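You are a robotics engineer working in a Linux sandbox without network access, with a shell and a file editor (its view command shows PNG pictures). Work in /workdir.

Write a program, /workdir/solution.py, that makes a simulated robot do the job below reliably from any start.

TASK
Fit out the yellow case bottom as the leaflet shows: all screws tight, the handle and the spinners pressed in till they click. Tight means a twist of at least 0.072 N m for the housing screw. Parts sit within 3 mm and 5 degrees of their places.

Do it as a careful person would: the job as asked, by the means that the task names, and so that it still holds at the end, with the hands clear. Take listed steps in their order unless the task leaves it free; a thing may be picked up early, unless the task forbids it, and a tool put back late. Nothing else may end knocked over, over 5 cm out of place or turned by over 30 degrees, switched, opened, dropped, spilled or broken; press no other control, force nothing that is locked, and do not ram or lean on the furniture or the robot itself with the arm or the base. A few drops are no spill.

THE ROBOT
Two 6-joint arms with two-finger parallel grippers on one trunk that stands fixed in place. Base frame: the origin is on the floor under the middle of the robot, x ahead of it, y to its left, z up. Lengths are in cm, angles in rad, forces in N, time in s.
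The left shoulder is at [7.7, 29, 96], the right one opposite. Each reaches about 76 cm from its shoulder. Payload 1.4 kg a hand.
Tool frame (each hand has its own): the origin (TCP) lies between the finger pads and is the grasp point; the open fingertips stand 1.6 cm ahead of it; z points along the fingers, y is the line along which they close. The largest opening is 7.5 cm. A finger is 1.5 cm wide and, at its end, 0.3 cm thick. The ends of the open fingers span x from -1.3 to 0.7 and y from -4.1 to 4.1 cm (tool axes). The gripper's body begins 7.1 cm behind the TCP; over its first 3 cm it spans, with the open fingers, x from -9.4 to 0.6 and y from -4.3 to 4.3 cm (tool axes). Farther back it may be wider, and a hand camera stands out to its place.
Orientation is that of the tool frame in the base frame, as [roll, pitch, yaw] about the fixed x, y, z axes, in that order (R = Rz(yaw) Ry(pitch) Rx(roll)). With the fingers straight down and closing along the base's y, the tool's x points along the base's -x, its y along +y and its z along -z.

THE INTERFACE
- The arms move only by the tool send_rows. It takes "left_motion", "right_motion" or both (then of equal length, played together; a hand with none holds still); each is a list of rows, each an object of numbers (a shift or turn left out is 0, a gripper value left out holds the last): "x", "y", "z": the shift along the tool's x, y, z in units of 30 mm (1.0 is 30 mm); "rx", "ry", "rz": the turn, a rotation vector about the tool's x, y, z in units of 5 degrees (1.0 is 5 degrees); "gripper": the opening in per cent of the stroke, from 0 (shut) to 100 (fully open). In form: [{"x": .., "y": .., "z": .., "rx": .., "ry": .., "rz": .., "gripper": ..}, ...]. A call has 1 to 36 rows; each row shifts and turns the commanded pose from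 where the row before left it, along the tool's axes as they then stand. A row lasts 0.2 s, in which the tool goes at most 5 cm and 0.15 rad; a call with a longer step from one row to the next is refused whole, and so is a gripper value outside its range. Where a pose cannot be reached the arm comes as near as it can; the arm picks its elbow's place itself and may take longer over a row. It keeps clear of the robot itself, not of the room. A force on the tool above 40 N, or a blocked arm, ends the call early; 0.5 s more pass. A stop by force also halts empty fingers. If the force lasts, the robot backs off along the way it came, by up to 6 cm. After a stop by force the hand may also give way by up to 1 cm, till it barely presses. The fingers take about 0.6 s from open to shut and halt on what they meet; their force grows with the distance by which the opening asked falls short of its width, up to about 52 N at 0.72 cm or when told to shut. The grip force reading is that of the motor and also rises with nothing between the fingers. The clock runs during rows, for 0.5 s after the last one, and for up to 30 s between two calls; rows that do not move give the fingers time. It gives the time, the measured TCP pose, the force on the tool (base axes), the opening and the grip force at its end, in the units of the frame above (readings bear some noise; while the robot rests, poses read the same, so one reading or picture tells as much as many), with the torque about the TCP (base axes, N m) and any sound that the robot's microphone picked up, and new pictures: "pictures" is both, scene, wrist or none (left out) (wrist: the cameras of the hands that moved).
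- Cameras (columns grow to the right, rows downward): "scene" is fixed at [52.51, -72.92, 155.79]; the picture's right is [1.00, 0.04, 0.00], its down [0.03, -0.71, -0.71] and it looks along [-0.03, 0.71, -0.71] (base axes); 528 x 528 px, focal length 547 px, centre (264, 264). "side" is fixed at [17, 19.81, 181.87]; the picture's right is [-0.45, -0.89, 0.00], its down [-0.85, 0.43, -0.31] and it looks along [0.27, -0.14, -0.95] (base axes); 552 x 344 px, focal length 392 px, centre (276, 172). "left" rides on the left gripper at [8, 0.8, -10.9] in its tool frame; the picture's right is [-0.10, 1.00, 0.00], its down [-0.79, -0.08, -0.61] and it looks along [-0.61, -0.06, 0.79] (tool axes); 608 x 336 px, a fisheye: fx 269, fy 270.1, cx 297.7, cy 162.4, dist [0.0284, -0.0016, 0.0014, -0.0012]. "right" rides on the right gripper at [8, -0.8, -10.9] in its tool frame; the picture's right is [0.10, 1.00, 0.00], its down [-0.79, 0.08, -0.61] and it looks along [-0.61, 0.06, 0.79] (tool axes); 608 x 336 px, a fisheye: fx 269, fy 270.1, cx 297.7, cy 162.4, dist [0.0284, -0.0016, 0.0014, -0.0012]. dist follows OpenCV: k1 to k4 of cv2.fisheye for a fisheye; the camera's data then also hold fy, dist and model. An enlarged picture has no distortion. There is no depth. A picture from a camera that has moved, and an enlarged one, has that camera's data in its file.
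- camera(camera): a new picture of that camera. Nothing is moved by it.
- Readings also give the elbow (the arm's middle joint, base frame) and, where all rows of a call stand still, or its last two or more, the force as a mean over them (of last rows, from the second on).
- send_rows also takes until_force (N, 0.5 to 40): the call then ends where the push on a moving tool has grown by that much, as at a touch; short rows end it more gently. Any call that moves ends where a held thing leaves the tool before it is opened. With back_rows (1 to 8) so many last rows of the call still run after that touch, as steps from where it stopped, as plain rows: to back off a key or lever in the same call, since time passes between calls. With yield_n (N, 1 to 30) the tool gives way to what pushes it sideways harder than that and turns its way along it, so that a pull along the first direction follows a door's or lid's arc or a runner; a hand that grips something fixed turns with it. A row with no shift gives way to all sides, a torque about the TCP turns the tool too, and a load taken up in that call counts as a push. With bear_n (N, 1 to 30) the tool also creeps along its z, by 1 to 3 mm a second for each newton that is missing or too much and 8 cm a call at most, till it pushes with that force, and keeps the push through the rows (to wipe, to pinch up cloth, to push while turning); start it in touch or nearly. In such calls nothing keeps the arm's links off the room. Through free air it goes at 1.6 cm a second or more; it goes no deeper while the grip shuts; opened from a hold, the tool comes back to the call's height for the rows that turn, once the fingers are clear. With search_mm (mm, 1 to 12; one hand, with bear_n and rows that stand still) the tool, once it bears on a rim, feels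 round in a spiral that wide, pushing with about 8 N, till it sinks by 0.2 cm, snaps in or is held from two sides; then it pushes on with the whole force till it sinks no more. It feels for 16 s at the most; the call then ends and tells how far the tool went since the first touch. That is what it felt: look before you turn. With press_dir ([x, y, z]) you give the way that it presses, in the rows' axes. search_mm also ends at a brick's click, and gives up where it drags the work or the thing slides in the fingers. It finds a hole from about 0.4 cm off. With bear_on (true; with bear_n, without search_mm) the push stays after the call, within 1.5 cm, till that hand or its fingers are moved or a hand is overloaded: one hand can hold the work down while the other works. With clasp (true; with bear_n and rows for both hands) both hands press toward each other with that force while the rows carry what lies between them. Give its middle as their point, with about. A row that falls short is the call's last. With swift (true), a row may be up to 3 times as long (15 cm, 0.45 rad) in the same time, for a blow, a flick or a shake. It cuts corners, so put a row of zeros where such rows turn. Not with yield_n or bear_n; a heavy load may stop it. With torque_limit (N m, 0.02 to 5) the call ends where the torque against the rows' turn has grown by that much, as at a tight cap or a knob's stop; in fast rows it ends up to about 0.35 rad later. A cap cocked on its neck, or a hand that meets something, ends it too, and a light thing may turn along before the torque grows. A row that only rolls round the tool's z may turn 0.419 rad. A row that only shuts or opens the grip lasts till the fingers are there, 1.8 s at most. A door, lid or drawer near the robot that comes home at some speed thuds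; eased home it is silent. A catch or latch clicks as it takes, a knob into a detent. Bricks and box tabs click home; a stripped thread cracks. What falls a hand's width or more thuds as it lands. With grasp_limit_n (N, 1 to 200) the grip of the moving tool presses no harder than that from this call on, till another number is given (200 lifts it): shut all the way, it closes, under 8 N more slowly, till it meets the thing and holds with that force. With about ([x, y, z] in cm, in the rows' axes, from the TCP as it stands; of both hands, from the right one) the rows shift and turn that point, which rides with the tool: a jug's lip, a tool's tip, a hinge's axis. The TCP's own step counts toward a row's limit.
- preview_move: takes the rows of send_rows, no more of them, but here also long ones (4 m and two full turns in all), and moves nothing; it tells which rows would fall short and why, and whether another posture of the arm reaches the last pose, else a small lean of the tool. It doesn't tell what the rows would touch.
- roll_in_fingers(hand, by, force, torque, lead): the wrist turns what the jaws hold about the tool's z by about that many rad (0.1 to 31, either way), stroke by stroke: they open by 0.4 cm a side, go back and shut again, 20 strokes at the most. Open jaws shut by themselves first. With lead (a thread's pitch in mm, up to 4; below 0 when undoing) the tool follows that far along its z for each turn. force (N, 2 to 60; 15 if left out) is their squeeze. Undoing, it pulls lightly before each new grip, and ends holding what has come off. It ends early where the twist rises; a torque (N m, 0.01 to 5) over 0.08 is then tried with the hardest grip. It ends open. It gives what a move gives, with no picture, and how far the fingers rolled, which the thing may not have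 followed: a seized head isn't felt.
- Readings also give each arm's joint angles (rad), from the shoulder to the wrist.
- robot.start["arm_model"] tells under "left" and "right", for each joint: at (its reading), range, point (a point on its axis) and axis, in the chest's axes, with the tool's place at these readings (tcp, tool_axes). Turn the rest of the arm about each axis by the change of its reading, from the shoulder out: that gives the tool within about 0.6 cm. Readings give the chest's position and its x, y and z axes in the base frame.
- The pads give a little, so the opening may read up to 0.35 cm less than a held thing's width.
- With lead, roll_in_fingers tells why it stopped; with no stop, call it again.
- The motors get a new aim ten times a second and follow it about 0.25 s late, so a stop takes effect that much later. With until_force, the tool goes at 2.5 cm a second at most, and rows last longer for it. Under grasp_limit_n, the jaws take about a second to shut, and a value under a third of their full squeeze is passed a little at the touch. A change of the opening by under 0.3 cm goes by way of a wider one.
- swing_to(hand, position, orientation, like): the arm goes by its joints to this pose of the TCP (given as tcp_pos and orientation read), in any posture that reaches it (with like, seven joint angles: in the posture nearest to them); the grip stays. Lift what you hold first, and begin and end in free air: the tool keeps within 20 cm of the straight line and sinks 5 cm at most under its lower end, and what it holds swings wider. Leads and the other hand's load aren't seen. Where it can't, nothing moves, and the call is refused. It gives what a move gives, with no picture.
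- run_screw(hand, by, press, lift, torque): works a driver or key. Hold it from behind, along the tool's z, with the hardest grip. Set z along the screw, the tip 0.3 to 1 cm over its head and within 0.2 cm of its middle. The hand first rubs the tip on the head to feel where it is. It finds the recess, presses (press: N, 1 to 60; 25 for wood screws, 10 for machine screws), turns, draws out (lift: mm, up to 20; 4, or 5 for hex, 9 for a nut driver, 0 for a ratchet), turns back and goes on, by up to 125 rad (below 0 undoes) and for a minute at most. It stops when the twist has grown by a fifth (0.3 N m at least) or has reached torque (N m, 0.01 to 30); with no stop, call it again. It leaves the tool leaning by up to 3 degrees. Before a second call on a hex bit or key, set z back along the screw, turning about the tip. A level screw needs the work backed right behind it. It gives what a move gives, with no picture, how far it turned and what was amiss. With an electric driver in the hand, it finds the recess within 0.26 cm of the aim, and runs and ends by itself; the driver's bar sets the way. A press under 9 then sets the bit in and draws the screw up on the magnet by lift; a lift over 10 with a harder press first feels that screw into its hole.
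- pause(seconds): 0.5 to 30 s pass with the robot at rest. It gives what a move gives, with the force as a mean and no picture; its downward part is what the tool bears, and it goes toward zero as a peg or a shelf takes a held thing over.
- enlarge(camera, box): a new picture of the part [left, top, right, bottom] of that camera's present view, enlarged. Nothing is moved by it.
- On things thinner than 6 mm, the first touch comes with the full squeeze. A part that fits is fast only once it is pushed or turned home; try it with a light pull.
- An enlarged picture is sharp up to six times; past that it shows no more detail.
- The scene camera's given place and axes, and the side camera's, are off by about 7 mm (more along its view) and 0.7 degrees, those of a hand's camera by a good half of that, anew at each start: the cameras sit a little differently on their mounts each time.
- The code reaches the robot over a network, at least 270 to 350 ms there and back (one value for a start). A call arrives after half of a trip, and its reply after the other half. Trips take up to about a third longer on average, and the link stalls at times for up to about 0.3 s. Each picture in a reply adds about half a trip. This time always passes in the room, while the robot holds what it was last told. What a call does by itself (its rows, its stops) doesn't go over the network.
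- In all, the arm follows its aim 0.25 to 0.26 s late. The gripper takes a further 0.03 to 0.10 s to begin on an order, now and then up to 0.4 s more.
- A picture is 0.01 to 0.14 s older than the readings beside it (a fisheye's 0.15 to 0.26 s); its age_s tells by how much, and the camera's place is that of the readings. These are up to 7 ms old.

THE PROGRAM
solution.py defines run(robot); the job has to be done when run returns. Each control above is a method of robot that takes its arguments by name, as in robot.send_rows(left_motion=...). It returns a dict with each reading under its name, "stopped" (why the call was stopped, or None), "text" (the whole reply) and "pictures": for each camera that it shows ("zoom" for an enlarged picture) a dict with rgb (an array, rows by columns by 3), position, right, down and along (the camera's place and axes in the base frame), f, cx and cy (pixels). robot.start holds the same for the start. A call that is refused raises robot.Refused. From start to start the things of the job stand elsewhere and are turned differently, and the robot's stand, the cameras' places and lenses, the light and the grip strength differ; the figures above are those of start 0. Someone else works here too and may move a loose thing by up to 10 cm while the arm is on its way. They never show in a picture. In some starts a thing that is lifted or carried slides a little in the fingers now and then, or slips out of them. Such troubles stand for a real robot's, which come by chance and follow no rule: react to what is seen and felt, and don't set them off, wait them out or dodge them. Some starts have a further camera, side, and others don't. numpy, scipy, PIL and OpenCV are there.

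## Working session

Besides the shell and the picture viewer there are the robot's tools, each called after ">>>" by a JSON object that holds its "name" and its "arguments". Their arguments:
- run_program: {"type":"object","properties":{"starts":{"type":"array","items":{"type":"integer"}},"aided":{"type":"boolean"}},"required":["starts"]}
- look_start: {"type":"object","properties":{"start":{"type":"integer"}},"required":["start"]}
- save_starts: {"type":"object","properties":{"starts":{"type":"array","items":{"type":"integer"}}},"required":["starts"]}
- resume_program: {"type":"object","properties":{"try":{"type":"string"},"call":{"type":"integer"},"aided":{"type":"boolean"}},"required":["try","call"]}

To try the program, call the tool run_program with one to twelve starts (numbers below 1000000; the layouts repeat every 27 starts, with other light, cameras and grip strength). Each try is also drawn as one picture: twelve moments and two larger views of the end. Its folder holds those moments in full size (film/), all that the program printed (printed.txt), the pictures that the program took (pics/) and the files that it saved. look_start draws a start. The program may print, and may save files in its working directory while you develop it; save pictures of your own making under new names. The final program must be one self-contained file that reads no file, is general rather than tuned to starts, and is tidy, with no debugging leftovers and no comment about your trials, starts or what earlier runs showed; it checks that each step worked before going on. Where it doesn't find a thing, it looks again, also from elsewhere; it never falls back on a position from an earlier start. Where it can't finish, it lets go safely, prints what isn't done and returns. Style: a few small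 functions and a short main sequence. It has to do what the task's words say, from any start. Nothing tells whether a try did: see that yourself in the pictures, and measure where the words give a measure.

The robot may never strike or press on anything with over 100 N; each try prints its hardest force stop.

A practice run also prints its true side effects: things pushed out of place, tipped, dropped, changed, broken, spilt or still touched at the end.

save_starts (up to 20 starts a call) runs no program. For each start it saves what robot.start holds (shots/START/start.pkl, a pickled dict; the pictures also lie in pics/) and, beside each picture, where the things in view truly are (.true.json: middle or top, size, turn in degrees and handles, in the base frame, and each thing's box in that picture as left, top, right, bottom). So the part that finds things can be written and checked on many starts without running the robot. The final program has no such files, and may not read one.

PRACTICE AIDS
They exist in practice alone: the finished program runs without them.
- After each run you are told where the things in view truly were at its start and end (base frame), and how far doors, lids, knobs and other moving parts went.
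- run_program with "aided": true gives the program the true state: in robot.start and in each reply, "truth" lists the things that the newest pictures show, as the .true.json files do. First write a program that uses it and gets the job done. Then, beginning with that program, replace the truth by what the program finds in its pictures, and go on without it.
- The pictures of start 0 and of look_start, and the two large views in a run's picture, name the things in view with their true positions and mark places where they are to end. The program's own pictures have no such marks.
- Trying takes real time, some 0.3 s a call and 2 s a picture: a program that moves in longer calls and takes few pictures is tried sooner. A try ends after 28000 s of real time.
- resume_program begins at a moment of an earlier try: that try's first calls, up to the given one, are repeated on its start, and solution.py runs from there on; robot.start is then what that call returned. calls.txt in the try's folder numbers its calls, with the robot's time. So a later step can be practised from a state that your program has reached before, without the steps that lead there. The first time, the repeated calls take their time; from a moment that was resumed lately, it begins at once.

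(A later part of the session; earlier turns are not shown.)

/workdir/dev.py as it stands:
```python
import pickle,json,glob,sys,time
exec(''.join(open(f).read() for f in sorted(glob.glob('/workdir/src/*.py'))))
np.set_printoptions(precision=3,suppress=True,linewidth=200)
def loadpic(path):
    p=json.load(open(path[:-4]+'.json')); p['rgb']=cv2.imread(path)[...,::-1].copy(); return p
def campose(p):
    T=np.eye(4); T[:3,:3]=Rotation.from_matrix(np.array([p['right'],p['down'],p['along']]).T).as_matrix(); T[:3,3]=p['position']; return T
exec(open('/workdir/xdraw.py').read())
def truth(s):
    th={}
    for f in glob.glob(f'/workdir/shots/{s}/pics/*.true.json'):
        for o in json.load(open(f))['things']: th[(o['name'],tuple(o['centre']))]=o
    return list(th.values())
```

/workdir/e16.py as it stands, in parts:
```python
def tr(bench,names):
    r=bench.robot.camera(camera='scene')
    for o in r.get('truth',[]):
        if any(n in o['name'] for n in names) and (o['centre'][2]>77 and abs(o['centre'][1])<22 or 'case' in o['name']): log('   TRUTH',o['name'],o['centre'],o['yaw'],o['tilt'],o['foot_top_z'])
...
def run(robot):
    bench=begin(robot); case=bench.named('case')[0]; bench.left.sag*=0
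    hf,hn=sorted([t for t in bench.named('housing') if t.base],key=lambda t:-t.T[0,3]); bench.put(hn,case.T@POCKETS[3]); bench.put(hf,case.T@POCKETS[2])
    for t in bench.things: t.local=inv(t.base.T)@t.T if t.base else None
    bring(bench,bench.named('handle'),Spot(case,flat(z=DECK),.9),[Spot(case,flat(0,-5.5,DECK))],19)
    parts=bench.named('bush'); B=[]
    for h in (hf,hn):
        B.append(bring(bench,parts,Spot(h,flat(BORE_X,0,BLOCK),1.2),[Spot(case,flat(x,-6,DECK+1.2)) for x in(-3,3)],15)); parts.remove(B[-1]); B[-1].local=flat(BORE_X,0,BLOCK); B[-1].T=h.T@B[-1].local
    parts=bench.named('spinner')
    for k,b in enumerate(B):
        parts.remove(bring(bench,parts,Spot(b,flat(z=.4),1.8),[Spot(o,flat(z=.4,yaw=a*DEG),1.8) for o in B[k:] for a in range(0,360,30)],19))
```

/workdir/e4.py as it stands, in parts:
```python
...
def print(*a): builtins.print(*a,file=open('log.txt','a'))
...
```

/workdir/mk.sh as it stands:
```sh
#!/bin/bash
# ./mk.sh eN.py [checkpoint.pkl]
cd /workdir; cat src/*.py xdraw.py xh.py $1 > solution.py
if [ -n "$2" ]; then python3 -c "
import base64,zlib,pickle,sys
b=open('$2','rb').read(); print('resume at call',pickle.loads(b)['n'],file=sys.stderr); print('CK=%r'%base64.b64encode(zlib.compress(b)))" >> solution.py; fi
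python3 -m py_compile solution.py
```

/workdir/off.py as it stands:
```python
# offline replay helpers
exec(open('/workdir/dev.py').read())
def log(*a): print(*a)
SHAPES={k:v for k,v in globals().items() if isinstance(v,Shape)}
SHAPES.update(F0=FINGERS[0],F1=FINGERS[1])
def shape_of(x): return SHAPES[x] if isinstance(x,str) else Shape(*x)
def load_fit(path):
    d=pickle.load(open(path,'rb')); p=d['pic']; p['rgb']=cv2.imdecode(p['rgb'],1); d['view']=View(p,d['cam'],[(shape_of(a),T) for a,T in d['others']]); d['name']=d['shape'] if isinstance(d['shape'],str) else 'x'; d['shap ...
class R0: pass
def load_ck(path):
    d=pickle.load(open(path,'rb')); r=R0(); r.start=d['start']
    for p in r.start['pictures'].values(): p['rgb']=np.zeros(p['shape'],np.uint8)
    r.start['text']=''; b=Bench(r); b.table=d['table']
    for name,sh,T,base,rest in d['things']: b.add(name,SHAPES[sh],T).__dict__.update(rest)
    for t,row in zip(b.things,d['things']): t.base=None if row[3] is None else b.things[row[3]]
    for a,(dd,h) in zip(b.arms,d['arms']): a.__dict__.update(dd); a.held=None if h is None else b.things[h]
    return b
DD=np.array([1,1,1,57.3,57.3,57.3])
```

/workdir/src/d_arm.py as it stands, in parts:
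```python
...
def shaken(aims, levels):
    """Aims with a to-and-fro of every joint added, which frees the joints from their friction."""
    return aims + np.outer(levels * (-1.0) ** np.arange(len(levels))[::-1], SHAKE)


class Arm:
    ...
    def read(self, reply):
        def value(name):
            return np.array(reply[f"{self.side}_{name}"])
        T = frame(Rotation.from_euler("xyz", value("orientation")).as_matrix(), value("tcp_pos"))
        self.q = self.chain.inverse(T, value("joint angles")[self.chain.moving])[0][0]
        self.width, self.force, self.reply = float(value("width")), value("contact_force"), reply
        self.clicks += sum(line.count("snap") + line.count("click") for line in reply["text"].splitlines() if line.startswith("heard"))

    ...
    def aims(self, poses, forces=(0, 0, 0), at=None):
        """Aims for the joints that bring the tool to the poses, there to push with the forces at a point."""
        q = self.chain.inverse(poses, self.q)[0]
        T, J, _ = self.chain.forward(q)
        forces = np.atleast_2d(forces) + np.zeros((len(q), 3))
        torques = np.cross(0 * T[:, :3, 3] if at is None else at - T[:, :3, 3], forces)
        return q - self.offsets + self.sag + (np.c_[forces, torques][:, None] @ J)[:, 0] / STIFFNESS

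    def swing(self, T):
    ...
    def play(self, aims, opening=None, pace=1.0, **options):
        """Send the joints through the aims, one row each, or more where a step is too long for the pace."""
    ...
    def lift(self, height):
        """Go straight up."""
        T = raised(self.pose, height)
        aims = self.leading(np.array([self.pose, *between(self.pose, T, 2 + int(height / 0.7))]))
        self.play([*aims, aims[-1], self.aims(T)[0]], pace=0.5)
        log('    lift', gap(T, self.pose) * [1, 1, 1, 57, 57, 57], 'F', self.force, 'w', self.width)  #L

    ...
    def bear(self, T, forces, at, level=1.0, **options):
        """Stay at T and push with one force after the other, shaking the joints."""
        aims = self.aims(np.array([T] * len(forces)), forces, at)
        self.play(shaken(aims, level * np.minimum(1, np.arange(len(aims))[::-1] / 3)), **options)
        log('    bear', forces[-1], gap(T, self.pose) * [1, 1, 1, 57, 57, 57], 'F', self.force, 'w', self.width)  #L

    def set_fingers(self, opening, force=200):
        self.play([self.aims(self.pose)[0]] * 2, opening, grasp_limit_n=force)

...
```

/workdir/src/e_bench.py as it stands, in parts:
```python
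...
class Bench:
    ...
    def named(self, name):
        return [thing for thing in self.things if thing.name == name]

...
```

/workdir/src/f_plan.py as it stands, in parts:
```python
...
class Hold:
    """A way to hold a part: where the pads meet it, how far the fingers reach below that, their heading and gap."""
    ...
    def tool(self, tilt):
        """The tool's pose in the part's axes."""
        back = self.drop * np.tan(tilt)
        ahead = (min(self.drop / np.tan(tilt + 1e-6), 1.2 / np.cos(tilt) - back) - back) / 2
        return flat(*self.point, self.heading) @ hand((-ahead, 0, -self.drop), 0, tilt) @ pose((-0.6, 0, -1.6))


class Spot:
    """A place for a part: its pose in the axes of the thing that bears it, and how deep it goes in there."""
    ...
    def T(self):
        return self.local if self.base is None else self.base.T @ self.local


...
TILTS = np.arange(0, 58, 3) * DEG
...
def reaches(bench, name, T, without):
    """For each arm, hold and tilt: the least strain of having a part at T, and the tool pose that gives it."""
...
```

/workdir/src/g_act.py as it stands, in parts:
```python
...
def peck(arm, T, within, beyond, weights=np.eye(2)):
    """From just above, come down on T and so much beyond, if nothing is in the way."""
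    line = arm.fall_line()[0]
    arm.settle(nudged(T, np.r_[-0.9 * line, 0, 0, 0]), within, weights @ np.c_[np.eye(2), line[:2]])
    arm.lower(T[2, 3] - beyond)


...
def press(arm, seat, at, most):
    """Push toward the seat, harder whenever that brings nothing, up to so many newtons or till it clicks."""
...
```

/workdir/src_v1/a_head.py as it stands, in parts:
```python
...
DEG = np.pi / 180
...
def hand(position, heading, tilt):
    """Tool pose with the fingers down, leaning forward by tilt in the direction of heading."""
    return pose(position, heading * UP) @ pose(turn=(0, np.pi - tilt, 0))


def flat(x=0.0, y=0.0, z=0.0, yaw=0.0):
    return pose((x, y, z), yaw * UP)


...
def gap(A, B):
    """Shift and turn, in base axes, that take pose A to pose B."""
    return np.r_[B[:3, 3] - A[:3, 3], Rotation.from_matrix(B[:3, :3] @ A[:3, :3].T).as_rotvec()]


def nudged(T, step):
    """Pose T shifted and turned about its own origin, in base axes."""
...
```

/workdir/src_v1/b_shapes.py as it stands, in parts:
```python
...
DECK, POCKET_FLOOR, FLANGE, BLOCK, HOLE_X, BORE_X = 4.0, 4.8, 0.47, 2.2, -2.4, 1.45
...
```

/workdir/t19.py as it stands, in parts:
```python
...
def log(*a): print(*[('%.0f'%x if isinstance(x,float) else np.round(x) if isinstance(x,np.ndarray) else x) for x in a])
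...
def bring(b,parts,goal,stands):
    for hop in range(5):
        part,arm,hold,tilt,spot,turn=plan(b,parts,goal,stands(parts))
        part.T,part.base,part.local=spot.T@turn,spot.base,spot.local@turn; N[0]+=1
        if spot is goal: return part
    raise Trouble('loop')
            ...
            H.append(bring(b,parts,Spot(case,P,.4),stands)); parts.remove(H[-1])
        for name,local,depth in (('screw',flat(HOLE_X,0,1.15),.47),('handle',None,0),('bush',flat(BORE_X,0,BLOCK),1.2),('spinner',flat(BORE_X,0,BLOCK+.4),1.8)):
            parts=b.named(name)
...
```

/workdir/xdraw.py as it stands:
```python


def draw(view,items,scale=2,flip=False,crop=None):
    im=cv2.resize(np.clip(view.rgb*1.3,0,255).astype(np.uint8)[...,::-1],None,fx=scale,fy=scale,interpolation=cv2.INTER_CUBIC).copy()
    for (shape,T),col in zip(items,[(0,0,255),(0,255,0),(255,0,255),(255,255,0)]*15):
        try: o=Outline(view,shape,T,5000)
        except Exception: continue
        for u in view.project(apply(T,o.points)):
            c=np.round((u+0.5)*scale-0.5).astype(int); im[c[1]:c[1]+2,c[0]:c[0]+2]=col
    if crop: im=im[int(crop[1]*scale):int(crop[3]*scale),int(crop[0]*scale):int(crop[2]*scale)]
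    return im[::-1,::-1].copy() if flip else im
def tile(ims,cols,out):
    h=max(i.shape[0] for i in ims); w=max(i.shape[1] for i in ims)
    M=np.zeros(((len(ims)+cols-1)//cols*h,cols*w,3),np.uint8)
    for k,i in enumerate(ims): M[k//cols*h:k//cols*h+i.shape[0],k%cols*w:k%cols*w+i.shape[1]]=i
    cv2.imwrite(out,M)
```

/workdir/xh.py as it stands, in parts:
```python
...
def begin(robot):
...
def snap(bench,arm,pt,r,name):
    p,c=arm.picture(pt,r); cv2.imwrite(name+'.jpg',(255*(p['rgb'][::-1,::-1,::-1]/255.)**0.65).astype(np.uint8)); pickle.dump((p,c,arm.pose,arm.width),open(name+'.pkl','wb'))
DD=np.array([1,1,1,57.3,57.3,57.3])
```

```bash
cd /workdir && sed -i 's/^    bring(bench,bench.named(.handle.).*$//; s/; bench.put(hn,case.T@POCKETS\[3\]); bench.put(hf,case.T@POCKETS\[2\])//; s/^    for t in bench.things: t.local=.*$//' e16.py && ./mk.sh e16.py runs/026_start13/ck_plan137.pkl
```

```text
resume at call 137
```

>>> {"name": "resume_program", "arguments": {"try": "026_start13", "call": 137, "aided": true}}

```text
start 13: the program crashed; ended at 301 s after 0 calls; force stops 0; side effects: none; picture: runs/028_start13/film.png
truly, at the start (base frame, cm): case bottom middle [55.7, 1.4, 76.6], turned -92.0 degrees; swivel bush middle [46.6, -19.5, 75.2], turned -88.0 degrees; swivel bush middle [46.7, -23.5, 75.2], turned -88.0 degrees; wheel housing middle [54.9, 27.5, 75.1], turned -84.0 degrees; wheel housing middle [49.3, 38.5, 75.1], turned 126.0 degrees; swivel bush middle [46.8, -27.5, 75.2], turned -88.0 degrees; wheel housing middle [67.1, 28.6, 75.1], turned -89.0 degrees; swivel bush middle [46.9, -31.5, 75.2], turned -88.0 degrees; wheel housing middle [68.3, 37.8, 75.1], turned 92.0 degrees; housing screw middle [38.4,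 -20.9, 75.2], turned -97.0 degrees; twin spinner middle [56.6, -21.9, 78.3], turned -112.0 degrees; housing screw middle [37.9, -24.9, 75.2], turned -97.0 degrees; twin spinner middle [53.3, -30.3, 78.3], turned -112.0 degrees; housing screw middle [37.5, -28.8, 75.2], turned -97.0 degrees; twin spinner middle [65.0, -25.3, 78.3], turned -112.0 degrees; housing screw middle [37.0, -32.8, 75.2], turned -97.0 degrees
truly, at the end (base frame, cm): case bottom middle [55.5, 1.5, 76.6], turned -92.0 degrees; swivel bush middle [46.6, -19.5, 75.2], turned -88.0 degrees; swivel bush middle [46.7, -23.5, 75.2], turned -88.0 degrees; wheel housing middle [54.9, 27.5, 75.1], turned -84.0 degrees; wheel housing middle [62.1, 13.1, 79.9], turned 88.0 degrees; swivel bush middle [46.8, -27.5, 75.2], turned -88.0 degrees; wheel housing middle [67.1, 28.6, 75.1], turned -89.0 degrees; swivel bush middle [46.9, -31.5, 75.2], turned -88.0 degrees; wheel housing middle [49.7, 13.5, 79.9], turned 88.0 degrees; housing screw middle [38.4, -20.9, 75.2], turned -97.0 degrees; twin spinner middle [56.6, -21.9, 78.3], turned -112.0 degrees; housing screw middle [37.9, -24.9, 75.2], turned -97.0 degrees; twin spinner middle [53.3, -30.3, 78.3], turned -112.0 degrees; housing screw middle [37.5, -28.8, 75.2], turned -97.0 degrees; twin spinner middle [65.0, -25.3, 78.3], turned -112.0 degrees; housing screw middle [37.0, -32.8, 75.2], turned -97.0 degrees
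Traceback (most recent call last):
  File "solution.py", line 1208, in run
    B.append(bring(bench,parts,Spot(h,flat(BORE_X,0,BLOCK),1.2),[Spot(case,flat(x,-6,DECK+1.2)) for x in(-3,3)],15)); parts.remove(B[-1]); B[-1].local=flat(BORE_X,0,BLOCK); B[-1].T=h.T@B[-1].local
             ~~~~~^^^^^^^^^^^^^^^^^^^^^^^^^^^^^^^^^^^^^^^^^^^^^^^^^^^^^^^^^^^^^^^^^^^^^^^^^^^^^^^^^^^^^^^^^^^^^^^^^
  File "solution.py", line 1191, in bring
    part,arm,hold,tilt,spot,turn=plan(bench,parts,goal,stands)
                                 ~~~~^^^^^^^^^^^^^^^^^^^^^^^^^
  File "solution.py", line 971, in plan
    raise Trouble(f"no way to bring a {name} to its place")
<run_path>.Trouble: no way to bring a bush to its place
```

```bash
cd /workdir && cat > t30.py <<'EOF'
exec(open('off.py').read())
b=load_ck('runs/026_start13/ck_plan137.pkl'); case=b.named('case')[0]
hf,hn=sorted([t for t in b.named('housing') if t.base],key=lambda t:-t.T[0,3])
def show(name,T,wo):
    tb=reaches(b,name,T,wo); print(T[:3,3],{a.side:[(int(TILTS[k[2]]/DEG+.5),round(v[0],1)) for k,v in tb.items() if k[0] is a] for a in b.arms})
for h in (hf,hn): show('bush',h.T@flat(BORE_X,0,BLOCK),[])
for x in (-3,3): show('bush',case.T@flat(x,-6,DECK+1.2),[])
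for p in b.named('bush'): show('bush',p.T,[p])
EOF
python3 t30.py
```

```text
[62.467 15.986 81.125] {'left': [], 'right': []}
[50.068 16.045 81.044] {'left': [], 'right': []}
[50.231  5.794 79.246] {'left': [(0, np.float64(0.6)), (3, np.float64(0.7)), (6, np.float64(0.7)), (9, np.float64(0.6)), (12, np.float64(0.5)), (15, np.float64(0.4)), (18, np.float64(0.3)), (21, np.float64(0.3)), (24, np.float64(0.3)), (27, np.float64(0.3)), (30, np.float64(0.3)), (33, np.float64(0.4)), (36, np.float64(0.4)), (39, np.float64(0.5)), (42, np.float64(0.6)), (45, np.float64(0.8)), (48, np.float64(1.0)), (51, np.float64(1.2)), (54, np.float64(1.4)), (57, np.float64(1.7))], 'right': [(21, np.float64(1.3)), (24, np.float64(0.6)), (27, np.float64(0.5)), (30, np.float64(0.5)), (33, np.float64(0.5)), (36, np.float64(0.5)), (39, np.float64(0.6)), (42, np.float64(0.7)), (45, np.float64(0.8)), (48, np.float64(1.0)), (51, np.float64(1.2)), (54, np.float64(1.4)), (57, np.float64(1.7))]}
[50.203 -0.206 79.246] {'left': [(15, np.float64(0.7)), (18, np.float64(0.5)), (21, np.float64(0.4)), (24, np.float64(0.4)), (27, np.float64(0.4)), (30, np.float64(0.4)), (33, np.float64(0.4)), (36, np.float64(0.5)), (39, np.float64(0.5)), (42, np.float64(0.6)), (45, np.float64(0.8)), (48, np.float64(0.9)), (51, np.float64(1.2)), (54, np.float64(1.4)), (57, np.float64(1.7))], 'right': [(15, np.float64(0.7)), (18, np.float64(0.5)), (21, np.float64(0.4)), (24, np.float64(0.4)), (27, np.float64(0.4)), (30, np.float64(0.4)), (33, np.float64(0.4)), (36, np.float64(0.5)), (39, np.float64(0.5)), (42, np.float64(0.7)), (45, np.float64(0.8)), (48, np.float64(1.0)), (51, np.float64(1.2)), (54, np.float64(1.4)), (57, np.float64(1.7))]}
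[ 47.306 -18.643  75.416] {'left': [(36, np.float64(2.6)), (39, np.float64(1.7)), (42, np.float64(2.3)), (48, np.float64(2.1)), (51, np.float64(1.8)), (54, np.float64(1.9))], 'right': [(0, np.float64(0.5)), (3, np.float64(0.4)), (6, np.float64(0.4)), (9, np.float64(0.3)), (12, np.float64(0.3)), (15, np.float64(0.3)), (18, np.float64(0.3)), (21, np.float64(0.2)), (24, np.float64(0.3)), (27, np.float64(0.3)), (30, np.float64(0.3)), (33, np.float64(0.4)), (36, np.float64(0.4)), (39, np.float64(0.5)), (42, np.float64(0.6)), (45, np.float64(0.8)), (48, np.float64(0.9)), (51, np.float64(1.2)), (54, np.float64(1.5))]}
[ 47.544 -22.636  75.416] {'left': [(45, np.float64(1.7)), (48, np.float64(1.4)), (51, np.float64(1.5)), (54, np.float64(1.7))], 'right': [(0, np.float64(0.3)), (3, np.float64(0.3)), (6, np.float64(0.3)), (9, np.float64(0.3)), (12, np.float64(0.3)), (15, np.float64(0.3)), (18, np.float64(0.2)), (21, np.float64(0.2)), (24, np.float64(0.2)), (27, np.float64(0.3)), (30, np.float64(0.3)), (33, np.float64(0.3)), (36, np.float64(0.4)), (39, np.float64(0.5)), (42, np.float64(0.6)), (45, np.float64(0.8)), (48, np.float64(0.9)), (51, np.float64(1.2)), (54, np.float64(1.5))]}
[ 47.782 -26.628  75.416] {'left': [(54, np.float64(3.1))], 'right': [(0, np.float64(0.5)), (3, np.float64(0.6)), (6, np.float64(0.7)), (9, np.float64(1.0)), (12, np.float64(0.6)), (15, np.float64(0.4)), (18, np.float64(0.3)), (21, np.float64(0.3)), (24, np.float64(0.3)), (27, np.float64(0.3)), (30, np.float64(0.3)), (33, np.float64(0.4)), (36, np.float64(0.4)), (39, np.float64(0.5)), (42, np.float64(0.6)), (45, np.float64(0.8)), (48, np.float64(0.9)), (51, np.float64(1.2)), (54, np.float64(1.5))]}
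[ 48.02  -30.621  75.416] {'left': [], 'right': [(12, np.float64(1.9)), (18, np.float64(0.7)), (21, np.float64(0.4)), (24, np.float64(0.3)), (27, np.float64(0.3)), (30, np.float64(0.3)), (33, np.float64(0.4)), (36, np.float64(0.4)), (39, np.float64(0.5)), (42, np.float64(0.6)), (45, np.float64(0.8)), (48, np.float64(0.9)), (51, np.float64(1.2)), (54, np.float64(1.5))]}
```

```bash
cd /workdir && python3 - <<'EOF'
p='e16.py'; s=open(p).read()
s=s.replace("Spot(h,flat(BORE_X,0,BLOCK),1.2)","Spot(h,flat(BORE_X,0,BLOCK+.3),.9)")
s=s.replace("        if spot is goal: return part","""        if spot is goal and part.name=='bush':
            T=part.T@flat(z=.4)@Hold((0,0,0),0,0,1).tool(tilt); at=part.T[:3,3]
            arm.set_fingers(1.6); peck(arm,T,.2,.6); log('on flange',gap(T,arm.pose))
            press(arm,T,at,11); snap(bench,arm,at,4,f'p{k}p'); arm.bear(arm.pose,[(0,0,0)]*4,None,.7); arm.lift(2); tr(bench,['bush'])
        if spot is goal: return part""").replace("for x in(-3,3)],15)","for x in(-3,3)],3)")
open(p,'w').write(s)
p='t19.py'; s=open(p).read()
s=s.replace("('bush',flat(BORE_X,0,BLOCK),1.2)","('bush',flat(BORE_X,0,BLOCK+.3),.9)")
open(p,'w').write(s)
EOF
./mk.sh e16.py runs/026_start13/ck_plan137.pkl; time python3 t19.py 13 | cut -c1-150
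```

```text
START 13
plan housing [49. 38. 74.] -> [62. 13. 79.] goal left tilt 30 headings 36 -2 cost 1.86
plan housing [68. 38. 74.] -> [50. 13. 79.] goal left tilt 39 headings 2 -2 cost 2.29
plan housing [55. 28. 74.] -> [50.  2. 78.] stand left tilt 24 headings 6 -2 cost 3.71
plan housing [50.  2. 78.] -> [ 61. -11.  79.] goal right tilt 33 headings -2 -2 cost 2.02
plan housing [67. 29. 74.] -> [ 49. -10.  79.] goal left tilt 39 headings 1 -2 cost 2.59
plan screw [ 38. -21.  76.] -> [62. 11. 80.] goal left tilt 36 headings -50 -12 cost 2.21
plan screw [ 38. -33.  76.] -> [50. 11. 80.] goal right tilt 33 headings 10 48 cost 2.00
plan screw [ 38. -29.  76.] -> [62. -8. 80.] goal right tilt 33 headings 10 28 cost 1.99
plan screw [ 38. -25.  76.] -> [49. -8. 80.] goal right tilt 18 headings 10 28 cost 1.46
plan handle [40. 28. 74.] -> [56.  1. 78.] goal left tilt 42 headings -92 -92 cost 3.30
plan bush [ 47. -24.  76.] -> [62. 14. 81.] goal left tilt 48 headings -49 -32 cost 3.70
plan bush [ 47. -20.  76.] -> [50. 15. 81.] goal right tilt 39 headings 31 48 cost 2.69
plan bush [ 47. -31.  76.] -> [ 61. -12.  81.] goal right tilt 33 headings 31 8 cost 2.23
plan bush [ 47. -27.  76.] -> [ 49. -12.  81.] goal right tilt 24 headings -9 28 cost 2.03
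plan spinner [ 53. -27.  76.] -> [ 49. -12.  81.] stand right tilt 12 headings -22 118 cost 4.34
plan spinner [ 49. -12.  81.] -> [62. 14. 81.] goal left tilt 39 headings -62 -2 cost 2.40
plan spinner [ 56. -19.  76.] -> [ 49. -12.  81.] stand right tilt 21 headings 68 -32 cost 3.96
plan spinner [ 49. -12.  81.] -> [50. 15. 81.] goal left tilt 33 headings -32 -92 cost 2.18
plan spinner [ 61. -30.  76.] -> [ 61. -12.  81.] goal right tilt 33 headings -22 -2 cost 2.14
plan spinner [ 65. -22.  76.] -> [ 49. -12.  81.] goal right tilt 33 headings -22 -2 cost 2.15
hops [20] time 25.52886962890625resume at call 137

real	0m26.448s
user	0m26.425s
sys	0m0.139s
```

>>> {"name": "resume_program", "arguments": {"try": "026_start13", "call": 137, "aided": true}}

```text
start 13: the program crashed; ended at 702 s after 185 calls; force stops 0; side effects: cb spinner1 is still touched; picture: runs/029_start13/film.png
truly, at the start (base frame, cm): case bottom middle [55.7, 1.4, 76.6], turned -92.0 degrees; swivel bush middle [46.6, -19.5, 75.2], turned -88.0 degrees; swivel bush middle [46.7, -23.5, 75.2], turned -88.0 degrees; wheel housing middle [54.9, 27.5, 75.1], turned -84.0 degrees; wheel housing middle [49.3, 38.5, 75.1], turned 126.0 degrees; swivel bush middle [46.8, -27.5, 75.2], turned -88.0 degrees; wheel housing middle [67.1, 28.6, 75.1], turned -89.0 degrees; swivel bush middle [46.9, -31.5, 75.2], turned -88.0 degrees; wheel housing middle [68.3, 37.8, 75.1], turned 92.0 degrees; housing screw middle [38.4, -20.9, 75.2], turned -97.0 degrees; twin spinner middle [56.6, -21.9, 78.3], turned -112.0 degrees; housing screw middle [37.9, -24.9, 75.2], turned -97.0 degrees; twin spinner middle [53.3, -30.3, 78.3], turned -112.0 degrees; housing screw middle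 [37.5, -28.8, 75.2], turned -97.0 degrees; twin spinner middle [65.0, -25.3, 78.3], turned -112.0 degrees; housing screw middle [37.0, -32.8, 75.2], turned -97.0 degrees
truly, at the end (base frame, cm): case bottom middle [55.5, 1.5, 76.6], turned -92.0 degrees; swivel bush middle [62.1, 14.6, 80.6], turned -13.0 degrees; swivel bush middle [61.9, 14.8, 83.2], turned -151.0 degrees; wheel housing middle [54.9, 27.5, 75.1], turned -84.0 degrees; wheel housing middle [62.0, 13.1, 79.9], turned 88.0 degrees; swivel bush middle [46.9, -27.3, 75.2], turned -94.0 degrees; wheel housing middle [67.1, 28.6, 75.1], turned -89.0 degrees; swivel bush middle [46.9, -31.3, 75.2], turned -88.0 degrees; wheel housing middle [60.7, 15.6, 82.5], turned -31.0 degrees; housing screw middle [38.4, -20.9, 75.2], turned -97.0 degrees; twin spinner middle [56.6, -21.9, 78.3], turned -112.0 degrees; housing screw middle [37.9, -24.9, 75.2], turned -97.0 degrees; twin spinner middle [62.0, 16.2, 86.2], turned 89.0 degrees; housing screw middle [37.5, -28.8, 75.2], turned -97.0 degrees; twin spinner middle [65.0, -25.3, 78.3], turned -112.0 degrees; housing screw middle [37.0, -32.8, 75.2], turned -97.0 degrees
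Traceback (most recent call last):
  File "solution.py", line 1215, in run
    parts.remove(bring(bench,parts,Spot(b,flat(z=.4),1.8),[Spot(o,flat(z=.4,yaw=a*DEG),1.8) for o in B[k:] for a in range(0,360,30)],19))
                 ~~~~~^^^^^^^^^^^^^^^^^^^^^^^^^^^^^^^^^^^^^^^^^^^^^^^^^^^^^^^^^^^^^^^^^^^^^^^^^^^^^^^^^^^^^^^^^^^^^^^^^^^^^^^^^^^^^^^^^^
  File "solution.py", line 1193, in bring
    seat=enter(bench,arm,spot,turn); k=bench.robot.n
  File "solution.py", line 1076, in enter
    sight_held(bench, arm, sight(bench, arm, spot.base, spot.T[:3, 3], again=True))
                           ~~~~~^^^^^^^^^^^^^^^^^^^^^^^^^^^^^^^^^^^^^^^^^^^^^^^^^^
  File "solution.py", line 1002, in sight
    raise Astray(root)
<run_path>.Astray: the case isn't where it was
```

```bash
cd /workdir && R=runs/029_start13; grep -v -e CHECKP -e MOVED $R/log.txt | sed 's/ sag \[[^]]*\]//; s/ sd \[[^]]*\]//; s/  */ /g' | cut -c1-130 | awk '/^ glide/{g=$0;n++;next} {if(n){print g " x" n; n=0}; print}' | head -230
```

```text
plan bush [ 47.31 -18.64 75.42] -> [62.47 15.99 81.42] goal left tilt 39.0 headings -66.58746787939535 9.73026601169443 cost 3.36
 fit044 x t=305 m=0.55 d [ 0.51 0.11 0.57 -0.34 -0.17 -0.1 ] 1.2s
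 fit045 BUSH t=305 m=0.41 d [-0.01 0. 0.01 -0.07 -0.01 -0.02] 0.7s
 glide [-0.35 0.2 -0.27 0.17 0.57 0.14] F [-1.9 1.8 -0.2] x1
 fit046 x t=311 m=0.56 d [-0. 0.02 -0.03 -0.02 0.02 -0.05] 1.1s
 fit047 BUSH t=311 m=0.42 d [-0.02 -0.01 0. -0.05 0. -0.01] 0.6s
 glide [-0.32 0.19 -0.42 0.6 0.45 -0.01] F [ 1.5 -0.9 -1.4] x4
 lower: left 0.48 -> 0.05 F [ 0.3 -0.1 0.3]
 at part [-0.25 0.17 0.05 0.94 0.8 -0.04]
 closed 2.47 [-0.06 0. 0.37 0.5 0.26 0.1 ] 39.9
 lift [ 0.29 -0.1 0.72 -0.47 -0.35 -0.01] F [ 0.3 -0.1 0.1] w 2.47
 fit048 BUSH t=332 m=0.41 d [-0.01 0.01 0.04 0.27 -0.98 0.03] 0.6s
 fit049 BUSH t=332 m=0.41 d [-0. -0.02 0.13 0.22 -0.97 0.04] 0.7s
 held bush change [-0.01 0.01 0.04 0.27 -0.98 0.03] w 2.47
 fit050 CASE t=340 m=0.66 d [ 0.18 0.32 0.27 -0.09 -0.05 0.55] 0.1s
 fit051 HOUSING t=340 m=0.91 d [ 0.11 0.05 -0.03 -0.27 0.32 0.32] 0.2s
 fit052 BUSH t=340 m=0.56 d [-0.01 0.01 -0.04 0.1 0.15 0. ] 0.7s
 fit053 BUSH t=340 m=0.57 d [0.02 0.01 0.05 0.1 0.11 0. ] 0.6s
 held bush change [ 0.02 0.01 -0.05 0.1 0.11 0. ] w 2.47
 glide [ 0.1 0.15 -0.19 0.22 0.28 -0.13] F [-0.8 0.4 -0.2] x1
 fit054 CASE t=346 m=0.75 d [-0.1 -0.12 -0.06 -0.06 -0.05 -0.22] 0.1s
 fit055 HOUSING t=346 m=0.93 d [ 0.12 0.04 -0.03 -0.21 0.33 0.22] 0.2s
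 fit056 BUSH t=346 m=0.43 d [-0. -0.01 0.01 -0.03 -0.23 0. ] 0.7s
 fit057 BUSH t=346 m=0.45 d [ 0.04 -0.01 0.09 -0.1 -0.13 -0. ] 0.7s
 held bush change [ 0.04 -0.01 -0.01 -0.09 -0.13 -0. ] w 2.47
 glide [ 0.02 0.05 -0.08 0.11 0.12 0.15] F [-0.4 0.1 -0.4] x2
 lower: left 1.22 -> 0.92 F [-0.3 1.1 0. ]
 lower: left 0.92 -> 0.31 F [-1.7 1.3 1.2]
 lower: left 0.31 -> 0.29 F [-2. 1. 0.7]
 lower: left 0.29 -> 0.27 F [-1.2 0.9 1.2]
 bear (0, 0, -3) [-0.23 0.06 -0.65 0.1 1.13 -0.05] F [ 0. -0.2 -0.5] w 2.47
 entered? [-0.19 0.02 0.12 0.45 2.34 0.04] depth 0.9
 bear (0, 0, -3) [-0.13 0.03 -0.24 0.1 0.82 -0.14] F [ 0.3 -0.5 3.3] w 2.47
 press 3 N: over seat -0.32 clicks 0
 bear (0, 0, -3) [-0.02 0.1 0.14 -0.01 0.21 0.09] F [ 1. -1.3 4.6] w 2.44
 press 3 N: over seat -0.38 clicks 0
 bear (0, 0, -1) [ 0.02 -0.08 0.09 0.07 0.13 -0.16] F [-1.9 0.7 2.1] w 2.41
 lift [ 0.37 -0.11 0.55 -0.19 -0.62 -0.07] F [ 1.9 -1.2 0. ] w 4.13
 TRUTH case bottom [55.5, 1.5, 76.6] -92.0 0 [74.0, 79.2]
 TRUTH swivel bush [62.2, 14.6, 80.6] -20.0 0 [79.8, 81.4]
 glide [ 0.13 -0.03 0.19 -0.2 -0.16 -0.04] F [ 2.3 -0.7 0. ] x1
 lower: left 1.69 -> 1.15 F [-2.7 1. -0.1]
 lower: left 1.15 -> 0.36 F [-2.6 0.1 0.5]
 lower: left 0.36 -> 0.34 F [-3.5 1.1 2.3]
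 lower: left 0.34 -> 0.36 F [-3.2 0. 2.9]
on flange [ 0.17 -0. -0.24 0. 0.02 -0. ]
 bear (0, 0, -3) [ 0.07 0.02 0.17 0.06 -0.05 -0.11] F [-1.2 0.4 3.9] w 1.62
 press 3 N: over seat -0.27 clicks 0
 bear (0, 0, -7) [ 0.04 0.05 0.08 0.03 0.06 -0.11] F [ 0.4 -0.8 7.8] w 1.62
 press 7 N: over seat -0.39 clicks 0
 bear (0, 0, -11) [-0.01 0.07 0.04 0.14 0.72 -0.11] F [ 0.5 -0.3 11. ] w 1.62
 press 11 N: over seat -0.55 clicks 0
 bear (0, 0, -11) [-0.03 0.08 0.19 0.04 0.3 -0.19] F [ 0.5 -0.5 10.6] w 1.62
 press 11 N: over seat -0.56 clicks 0
 bear (0, 0, 0) [ 0.12 0.12 0.4 0.08 -0.39 0.11] F [-3.3 0.5 -0.5] w 1.62
 lift [ 0.32 -0.06 0.5 -0.19 -0.85 0.11] F [ 2.1 -1.1 0.8] w 1.62
 TRUTH swivel bush [62.2, 14.6, 80.6] -20.0 0 [79.8, 81.4]
plan bush [ 48.05 -22.49 75.94] -> [50.1 16.22 81.28] goal right tilt 42.0 headings -6.733483247600096 50.06882824402069 cost 2.88
 fit058 x t=408 m=0.71 d [-0.19 0.21 -0.02 -0.24 -0.14 0.13] 0.9s
 fit059 BUSH t=408 m=0.65 d [ 0. 0. 0. -0.03 0.04 0.01] 0.1s
 glide [-0.29 -0.06 -0.2 0.02 0.59 -0.08] F [ 0. 1.2 -0.8] x1
 fit060 x t=413 m=0.65 d [ 0.01 -0.06 -0.01 -0.07 0.03 -0.09] 0.9s
 fit061 BUSH t=413 m=0.53 d [ 0.01 0. 0. -0.03 0.03 0.01] 0.6s
 glide [-0.05 0.03 0.08 0.05 -0.06 -0.16] F [-0.6 0.4 -0.1] x1
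 lower: left 0.98 -> 0.28 F [-1.6 0.6 0.6]
 lower: left 0.28 -> -0.00 F [-1.7 0. 0.7]
 at part [ 0. 0.14 -0. -0.08 1.15 0.01]
 closed 2.43 [ 0.02 0.15 0.01 -0.09 1.15 0.07] 38.7
 lift [ 0.27 -0.03 0.4 0.1 -0.58 -0.24] F [-1. -0.1 -0.1] w 2.43
 fit062 BUSH t=426 m=0.37 d [-0.1 0.01 -0.05 -0.87 0.32 0.01] 0.6s
 fit063 BUSH t=426 m=0.33 d [-0.05 0.01 0.04 -0.82 0.27 -0.01] 0.6s
 held bush change [-0.1 0.01 -0.05 -0.86 0.31 0.01] w 2.43
 fit064 CASE t=434 m=0.69 d [-0.08 0.42 0.41 0.27 -0.15 -0. ] 0.1s
 fit065 HOUSING t=434 m=0.67 d [ 0.04 0.04 -0.02 0.03 0.05 0.39] 0.1s
 fit066 BUSH t=434 m=0.59 d [ 0.02 -0.02 0.01 0.03 -0.12 -0.02] 0.7s
 held bush change [ 0.02 -0.02 0.01 0.03 -0.12 -0.01] w 2.43
 glide [-0.1 -0.14 -0.64 -0.42 0.37 0.3 ] F [-2.4 -2.2 -0.2] x1
 fit067 CASE t=439 m=0.78 d [ 0.07 -0.14 0.02 0.17 -0.07 -0.25] 0.2s
 fit068 HOUSING t=439 m=0.70 d [ 0.1 0.06 -0.01 -0.05 -0.23 0.07] 0.1s
 fit069 BUSH t=439 m=0.69 d [-0.01 -0.01 0.02 -0.03 0.04 0.03] 0.1s
 held bush change [-0.01 -0.01 0.02 -0.03 0.04 0.03] w 2.43
 glide [ 0.07 0.03 0.16 -0.1 -0.16 -0.02] F [-0.1 0.1 -1.3] x1
 lower: left 1.46 -> 0.54 F [-1.8 -1.7 -0.7]
 lower: left 0.54 -> 0.39 F [1.2 1.9 0.5]
 lower: left 0.39 -> 0.34 F [-2.2 -1.3 0.9]
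 lower: left 0.34 -> 0.34 F [-0.1 0. 1.4]
 bear (0, 0, -3) [ 0.06 -0.12 -0.06 -0.14 0.11 -0. ] F [-3.4 -2.8 2.4] w 2.43
 entered? [ 0.25 -0.04 0.77 -0.71 0.45 0.05] depth 0.9
 lift [ 0.16 0.09 0.33 0.27 -0.22 -0.11] F [-2.6 -3.3 -0.6] w 2.43
 glide [-0.09 0.08 -0.21 -0.03 0.01 0.13] F [ 1.7 1. -0.5] x1
 fit070 CASE t=456 m=0.80 d [ 0.02 -0.02 -0.01 0.01 -0.03 -0. ] 0.1s
 fit071 HOUSING t=456 m=0.78 d [ 0.1 0.05 -0.02 -0.15 -0.01 0.16] 0.1s
 fit072 BUSH t=456 m=0.65 d [-0.01 -0.02 -0.02 0.05 0.1 0.02] 0.1s
 held bush change [-0.01 -0.02 -0.02 0.05 0.1 0.02] w 2.43
 glide [-0.03 -0.08 -0.12 -0.23 0.07 -0.01] F [-1.5 -1.9 -0.2] x2
 lower: left 1.18 -> 0.90 F [-2.9 -3.2 0.7]
 lower: left 0.90 -> -0.20 F [-2.5 -1.9 0.1]
 bear (0, 0, -3) [-0.05 -0.16 -0.45 -0.49 0.57 0.11] F [0.7 2.4 0.7] w 2.42
 entered? [-0.12 -0.27 -0.14 -1.66 1.55 0.06] depth 0.9
 bear (0, 0, -3) [-0.09 0.07 0.14 -0.12 0.2 0.26] F [-3.2 -3.7 1.4] w 2.42
 press 3 N: over seat -0.20 clicks 0
 bear (0, 0, -1) [ 0.08 -0. 0.05 0. 0.18 -0.12] F [2.3 1.2 1.5] w 2.42
 lift [ 0.16 0.07 0.45 0.24 -0.43 -0.09] F [ 0.5 -0.1 0.3] w 4.14
 TRUTH case bottom [55.5, 1.5, 76.6] -92.0 0 [74.0, 79.2]
 TRUTH swivel bush [62.2, 14.6, 80.6] -20.0 0 [79.8, 81.4]
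 TRUTH swivel bush [49.8, 15.0, 80.6] -30.0 0 [79.8, 81.4]
 glide [0.01 0.02 0.2 0.03 0.16 0.08] F [ 1.4 0.6 -1.2] x1
 lower: left 1.70 -> 0.95 F [-0.1 1.6 -0.1]
 lower: left 0.95 -> 0.29 F [-3.2 -2.6 1.2]
 lower: left 0.29 -> 0.29 F [-0.8 0.5 2.2]
 lower: left 0.29 -> 0.27 F [ 0.1 -0.2 2.6]
on flange [ 0.1 -0.01 -0.33 -0.01 0.02 0. ]
 bear (0, 0, -3) [ 0.05 -0.05 0.17 0.08 0.13 -0.04] F [-0.4 0.2 3.8] w 1.62
 press 3 N: over seat -0.35 clicks 0
 bear (0, 0, -7) [-0.03 -0.14 0.02 -0.19 0.34 -0.04] F [ 0.9 -0.1 9.1] w 1.62
 press 7 N: over seat -0.53 clicks 0
 bear (0, 0, -7) [-0.15 0.01 0.21 -0.31 0.38 0.26] F [-1. -1.6 7.8] w 1.62
 press 7 N: over seat -0.52 clicks 0
 bear (0, 0, -11) [-0.11 -0.19 0.08 -0.37 0.31 0.19] F [ 0.6 0.4 11.8] w 1.62
 press 11 N: over seat -0.64 clicks 0
 bear (0, 0, 0) [ 0.26 0.06 0.45 0.6 -0.26 -0.19] F [0.1 0.9 0.2] w 1.62
 lift [ 0.1 0.26 0.7 0.72 -0.65 0.08] F [-1.9 -1.6 -0.7] w 1.62
 TRUTH swivel bush [62.2, 14.6, 80.6] -20.0 0 [79.8, 81.4]
 TRUTH swivel bush [49.8, 15.0, 80.6] -30.0 0 [79.8, 81.4]
plan spinner [ 55.05 -28.08 76.07] -> [50.24 16.5 81.68] stand right tilt 42.0 headings 69.96232054091499 29.96836610955802 cost 6
 fit073 x t=506 m=0.64 d [ 0.21 0.04 -0.21 -0.88 -0.3 -0.19] 1.2s
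 fit074 SPINNER t=506 m=0.56 d [ 0.04 -0.04 -0.01 -0.46 -0.14 -0.56] 0.7s
 glide [ 0.01 -0.04 -0.15 -0.11 0.22 -0.17] F [-0.1 0.8 0. ] x1
 fit075 x t=513 m=0.69 d [-0. 0.09 -0.02 -0.09 -0.09 0.04] 1.3s
 fit076 SPINNER t=513 m=0.58 d [-0.01 0. -0.03 -0.26 0.26 -0.06] 0.8s
 glide [ 0.04 -0.02 0.18 -0.1 -0.01 -0.01] F [ 0.5 -0.2 0. ] x1
 lower: left 1.08 -> 0.49 F [-0.2 0.1 0.5]
 lower: left 0.49 -> -0.13 F [-2.3 0.2 0.6]
 at part [-0.06 -0.12 -0.13 0.13 1.49 -0.15]
 closed 4.17 [-0.03 -0.19 -0.02 0.16 1.57 -0.07] 50.7
 lift [ 0.11 -0.05 0.04 -0.05 -0.12 -0. ] F [-2.7 0.6 -0.5] w 4.17
 fit077 SPINNER t=529 m=0.67 d [-0.05 -0.07 -0.02 0.43 0.81 -0.46] 0.2s
 held spinner change [-0.05 -0.07 -0.02 0.43 0.81 -0.46] w 4.17
 fit078 CASE t=536 m=0.89 d [ 0.07 0.2 0.35 0.18 -0.13 -0.61] 0.1s
 fit079 HOUSING t=536 m=0.93 d [ 0.01 -0.05 0.01 0.04 -0.07 0.29] 0.1s
 fit080 BUSH t=536 m=0.60 d [ 0.04 -0.02 0.01 -0.03 0.03 -0.03] 0.2s
 fit081 SPINNER t=536 m=0.55 d [-0.02 0. -0. 0.02 0.18 -0.07] 0.9s
 fit082 SPINNER t=536 m=0.55 d [-0.02 0. 0.7 0.02 0.18 -0.09] 0.9s
 held spinner change [-0.02 0. -0. 0.02 0.18 -0.09] w 4.16
 glide [-0.02 -0.25 -0.26 -0.25 0.69 0.09] F [-1.3 -1.5 -0.6] x1
 fit083 CASE t=543 m=0.74 d [ 0.13 -0. 0.03 -0.09 -0.31 0.26] 0.1s
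 fit084 HOUSING t=543 m=0.64 d [ 0.11 -0.06 0.02 0.26 0.2 0.11] 0.1s
 fit085 BUSH t=543 m=0.62 d [ 0. -0.01 0. -0.05 0.01 -0.03] 0.1s
 fit086 SPINNER t=543 m=0.60 d [-0. 0.01 0.01 0.03 -0.11 0.15] 0.1s
 held spinner change [-0. 0.01 0.01 0.03 -0.11 0.15] w 4.16
 glide [ 0.03 -0.05 -0.23 -0.23 0.23 0.04] F [-2.6 -1.9 -1.8] x3
 lower: left 1.07 -> 0.95 F [ 0. -0.2 -0.3]
 lower: left 0.95 -> 0.29 F [0.8 2.4 2.1]
 lower: left 0.29 -> -0.35 F [ 0.8 0.7 -0.8]
 bear (0, 0, -3) [-0.25 -0.07 -0.79 -0.61 0.63 0.27] F [1.2 2.8 2.2] w 4.16
 entered? [-0.4 -0.22 0.26 -1.73 1.72 0.35] depth 1.8
 TEXT 561.2 ['heard: snap']
 bear (0, 0, -3) [-0.31 -0.23 -0.03 -0.34 0.57 0.23] F [-2. -2.1 3. ] w 4.16
 press 3 N: over seat 0.03 clicks 1
 bear (0, 0, -3) [-0.32 -0.23 0.19 -0.31 0.52 0.23] F [-2.4 -2.1 2. ] w 4.16
 press 3 N: over seat 0.02 clicks 1
 bear (0, 0, -1) [-0.04 0.03 0.01 0.23 -0.12 -0. ] F [0.1 0.6 1. ] w 4.16
 lift [ 0.18 0.12 -0.35 0.19 -0.22 -0.07] F [-1.4 -1.4 -0.4] w 5.84
 TRUTH case bottom [55.4, 1.5, 76.6] -92.0 0 [74.0, 79.2]
 TRUTH twin spinner [56.6, -21.9, 78.3] -112.0 2 [74.3, 82.4]
 TRUTH twin spinner [48.5, 14.3, 83.6] -152.0 0 [79.6, 87.5]
plan spinner [50.52 16.64 81.6 ] -> [50.52 16.64 81.6 ] stand left tilt 21.0 headings 29.539434125012562 -60.45962481290728 cost 3
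 fit087 CASE t=585 m=0.82 d [-0.37 -0.53 0.02 -0.1 0.16 0.58] 0.6s
 fit088 HOUSING t=585 m=0.82 d [ 0.09 0.06 -0.01 0.04 -0.14 -0.08] 0.1s
 fit089 BUSH t=585 m=0.50 d [-0.21 -0.09 -0.01 0.01 -0.03 -0.01] 0.2s
 fit090 SPINNER t=585 m=0.60 d [ 0.21 0.06 0.03 -0.45 -0.09 -0.42] 0.1s
 glide [ 0.31 -0.08 0.26 0.03 -0.58 -0.06] F [-2.1 0.9 -0.7] x1
 fit091 CASE t=591 m=0.76 d [-0.05 0.07 0.03 -0.08 0. 0.01] 0.2s
 fit092 HOUSING t=591 m=0.80 d [ 0.1 0.07 -0. 0.09 0.02 -0.17] 0.1s
 fit093 BUSH t=591 m=0.48 d [-0.08 -0.05 -0. 0.01 -0.01 -0.02] 0.5s
 fit094 SPINNER t=591 m=0.63 d [ 0.08 0.01 0.02 -0.25 -0.43 -0.33] 0.1s
 glide [ 0.11 0.03 -0.06 0.02 -0.05 -0. ] F [-1.2 1.1 -0.4] x2
 lower: left 0.84 -> 0.34 F [-1.4 0.4 -0.2]
 lower: left 0.34 -> 0.13 F [-1.4 0.6 -1. ]
 lower: left 0.13 -> 0.12 F [-0.8 -0.1 -0.1]
 lower: left 0.12 -> 0.05 F [-0.2 0.9 0.3]
 at part [0.1 0.03 0.05 0.3 0.76 0. ]
 closed 4.14 [0.21 0.15 0.14 0.41 0.57 0.12] 50.5
 lift [-0.22 0.07 -0.14 0.07 0.31 -0.04] F [ 0. 0.3 -0.2] w 4.14
 fit095 SPINNER t=611 m=0.57 d [ 0.09 0.01 0.05 0.02 -0.09 0.05] 0.9s
 fit096 SPINNER t=611 m=0.56 d [ 0.09 0.02 0.74 0.07 -0.1 0.07] 0.9s
 held spinner change [ 0.09 0.01 0.05 0.02 -0.09 0.05] w 4.14
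 fit097 CASE t=619 m=0.46 d [ 0.11 0.19 0.13 0.36 -0.09 0.23] 1.3s
 fit098 HOUSING t=619 m=0.32 d [ 0.31 0.12 -0. -0.04 0.14 0.82] 0.6s
 fit099 BUSH t=619 m=0.03 d [ 0. 0.02 -0. -0. -0. -0. ] 0.6s
 fit100 SPINNER t=619 m=0.48 d [ 0.06 0. -0.03 0.24 -0.36 0.57] 0.8s
 fit101 SPINNER t=619 m=0.48 d [ 0.06 0. 0.66 0.26 -0.38 0.6 ] 0.9s
 held spinner change [ 0.06 0. -0.04 0.26 -0.38 0.6 ] w 4.14
 glide [-0.03 -0.03 -0.5 0.29 0.44 -0.04] F [-0.1 0.7 -1.9] x1
 fit102 CASE t=627 m=0.50 d [-0.1 -0.12 -0.08 -0.02 -0.1 -0.09] 1.3s
 fit103 HOUSING t=627 m=0.30 d [-0.08 0.28 -0.01 -0.15 -0.02 0.15] 0.6s
 fit104 BUSH t=627 m=0.04 d [ 0. 0.16 -0.01 -0.02 -0. -0.01] 0.6s
 fit105 SPINNER t=627 m=0.51 d [-0.04 0.02 0.02 0.12 0.16 -0.25] 0.8s
 fit106 SPINNER t=627 m=0.51 d [-0.04 0.02 0.72 0.13 0.17 -0.26] 0.8s
 held spinner change [-0.04 0.02 0.02 0.13 0.17 -0.26] w 4.14
 glide [ 0.06 0.13 -0.05 0.06 0.12 -0.03] F [-2.7 0.5 -2.1] x4
 lower: left 1.25 -> 0.66 F [-1.1 -0.4 -0.3]
 lower: left 0.66 -> 0.12 F [ 0. 1.3 -0.9]
 lower: left 0.12 -> -0.24 F [-1.8 0. -1.2]
 bear (0, 0, -3) [-0.63 0.28 -0.68 0.69 1.41 0.04] F [-0.7 -0.1 -2. ] w 4.14
 entered? [-0.83 0.47 0.49 1.31 3.52 0.1 ] depth 1.8
 bear (0, 0, -3) [-0.18 0.09 0.01 0.43 0.52 -0.03] F [-1.4 -0.8 1.5] w 4.14
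 press 3 N: over seat 0.30 clicks 0
 bear (0, 0, -3) [-0.15 0.14 0.21 0.43 0.52 -0.03] F [ 1.1 -1. 2.4] w 4.14
 press 3 N: over seat 0.31 clicks 0
 bear (0, 0, -1) [-0.06 -0.14 0.01 0. -0.12 -0.07] F [-2.3 0.7 -0.8] w 4.14
 lift [ 0.36 -0.07 0.88 -0.44 -1.42 0.01] F [-2.2 0.7 0. ] w 5.85
 TRUTH case bottom [55.5, 1.5, 76.6] -92.0 0 [74.0, 79.2]
 TRUTH twin spinner [56.6, -21.9, 78.3] -112.0 2 [74.3, 82.4]
 TRUTH twin spinner [48.8, 16.4, 84.0] 118.0 0 [80.0, 87.9]
plan spinner [49.88 16.25 81.32] -> [62.39 16.32 81.33] goal left tilt 29.999999999999996 headings 30.003495777987155 0.4065085340
 fit107 CASE t=667 m=0.85 d [ 0.12 -0.18 0.06 -0.08 -0.01 -0.15] 0.1s
 fit108 HOUSING t=667 m=0.32 d [-0.22 -0.12 -0.01 -0.01 -0.1 2.06] 0.6s
 fit109 BUSH t=667 m=0.10 d [-0.06 -0.03 -0. 0.01 -0.01 -0.03] 0.4s
 fit110 SPINNER t=667 m=0.67 d [-0.24 0.35 0.43 -0.72 0.14 0.26] 0.2s
 glide [ 0.15 -0.11 0.34 -0.43 -0.85 -0.02] F [-0.6 0.5 1. ] x1
 fit111 CASE t=672 m=0.60 d [ 0.06 0.24 -0.04 -0.07 0.08 0.16] 0.8s
 fit112 HOUSING t=672 m=0.37 d [-0.42 -0.16 -0.01 -0.12 -0.28 0.29] 0.8s
 fit113 BUSH t=672 m=0.56 d [-0.05 0.33 0. -0.03 -0. -0.03] 0.7s
 fit114 SPINNER t=672 m=0.68 d [-0.3 -0.02 0.45 -0.13 0.13 0.23] 0.2s
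 glide [ 0.03 -0.01 0.23 -0.1 -0.24 0.05] F [-1.4 1.7 -0.4] x1
 lower: left 1.13 -> 0.62 F [-0.8 1.3 0.5]
 lower: left 0.62 -> 0.15 F [-2.4 1.3 0.3]
 lower: left 0.15 -> 0.12 F [ 0. -0.2 0.3]
 lower: left 0.12 -> -0.11 F [-0.7 0.2 0.6]
```

```bash
cd /workdir && cat > e18.py <<'EOF'
def run(robot):
    bench=begin(robot); arm=bench.left; base=arm.chain.points[0]
    T=hand((base[0]+57,base[1],84),0,36*DEG)
    def probe(tag):
        e=[]
        for k in range(3):
            arm.play(shaken(arm.aims(np.array([T]*11)),np.r_[np.linspace(2,.5,10),0])); e.append(gap(T,arm.pose)*DD)
        log(tag,np.mean(e,0),'x each',np.array(e)[:,0]-.29*np.array(e)[:,2]); arm.swing(T)
    A=lambda x=0,y=0,z=0,yaw=0: arm.aims(nudged(T,np.array([x,y,z,0,0,yaw])))[0]
    arm.swing(T); probe('none'); probe('none')
    for k in range(25): arm.play([arm.aim])
    probe('25 still calls')
    for k in range(25): arm.play([A(1),A(0)])
    probe('25 out-back')
    for k in range(25): arm.play([A(-1),A(0)])
    probe('25 in-back')
    arm.play([A(-1),A(0)]*36); probe('36 in-back in 2 calls')
    for k in range(25): arm.play([A(z=1),A(0)])
    probe('25 up-back')
    for k in range(25): arm.play([arm.aim],1.5+k%2)
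    probe('25 gripper')
    for k in range(12): arm.play([A(yaw=a) for a in (-.12,-.24,-.36,-.48,-.36,-.24,-.12,0)])
    probe('12 yaw')
    for k in range(12): arm.play(shaken(arm.aims(np.array([T]*11)),np.r_[np.linspace(2,.5,10),0]))
    probe('12 dithers')
EOF
./mk.sh e18.py
```

```text
(no output)
```

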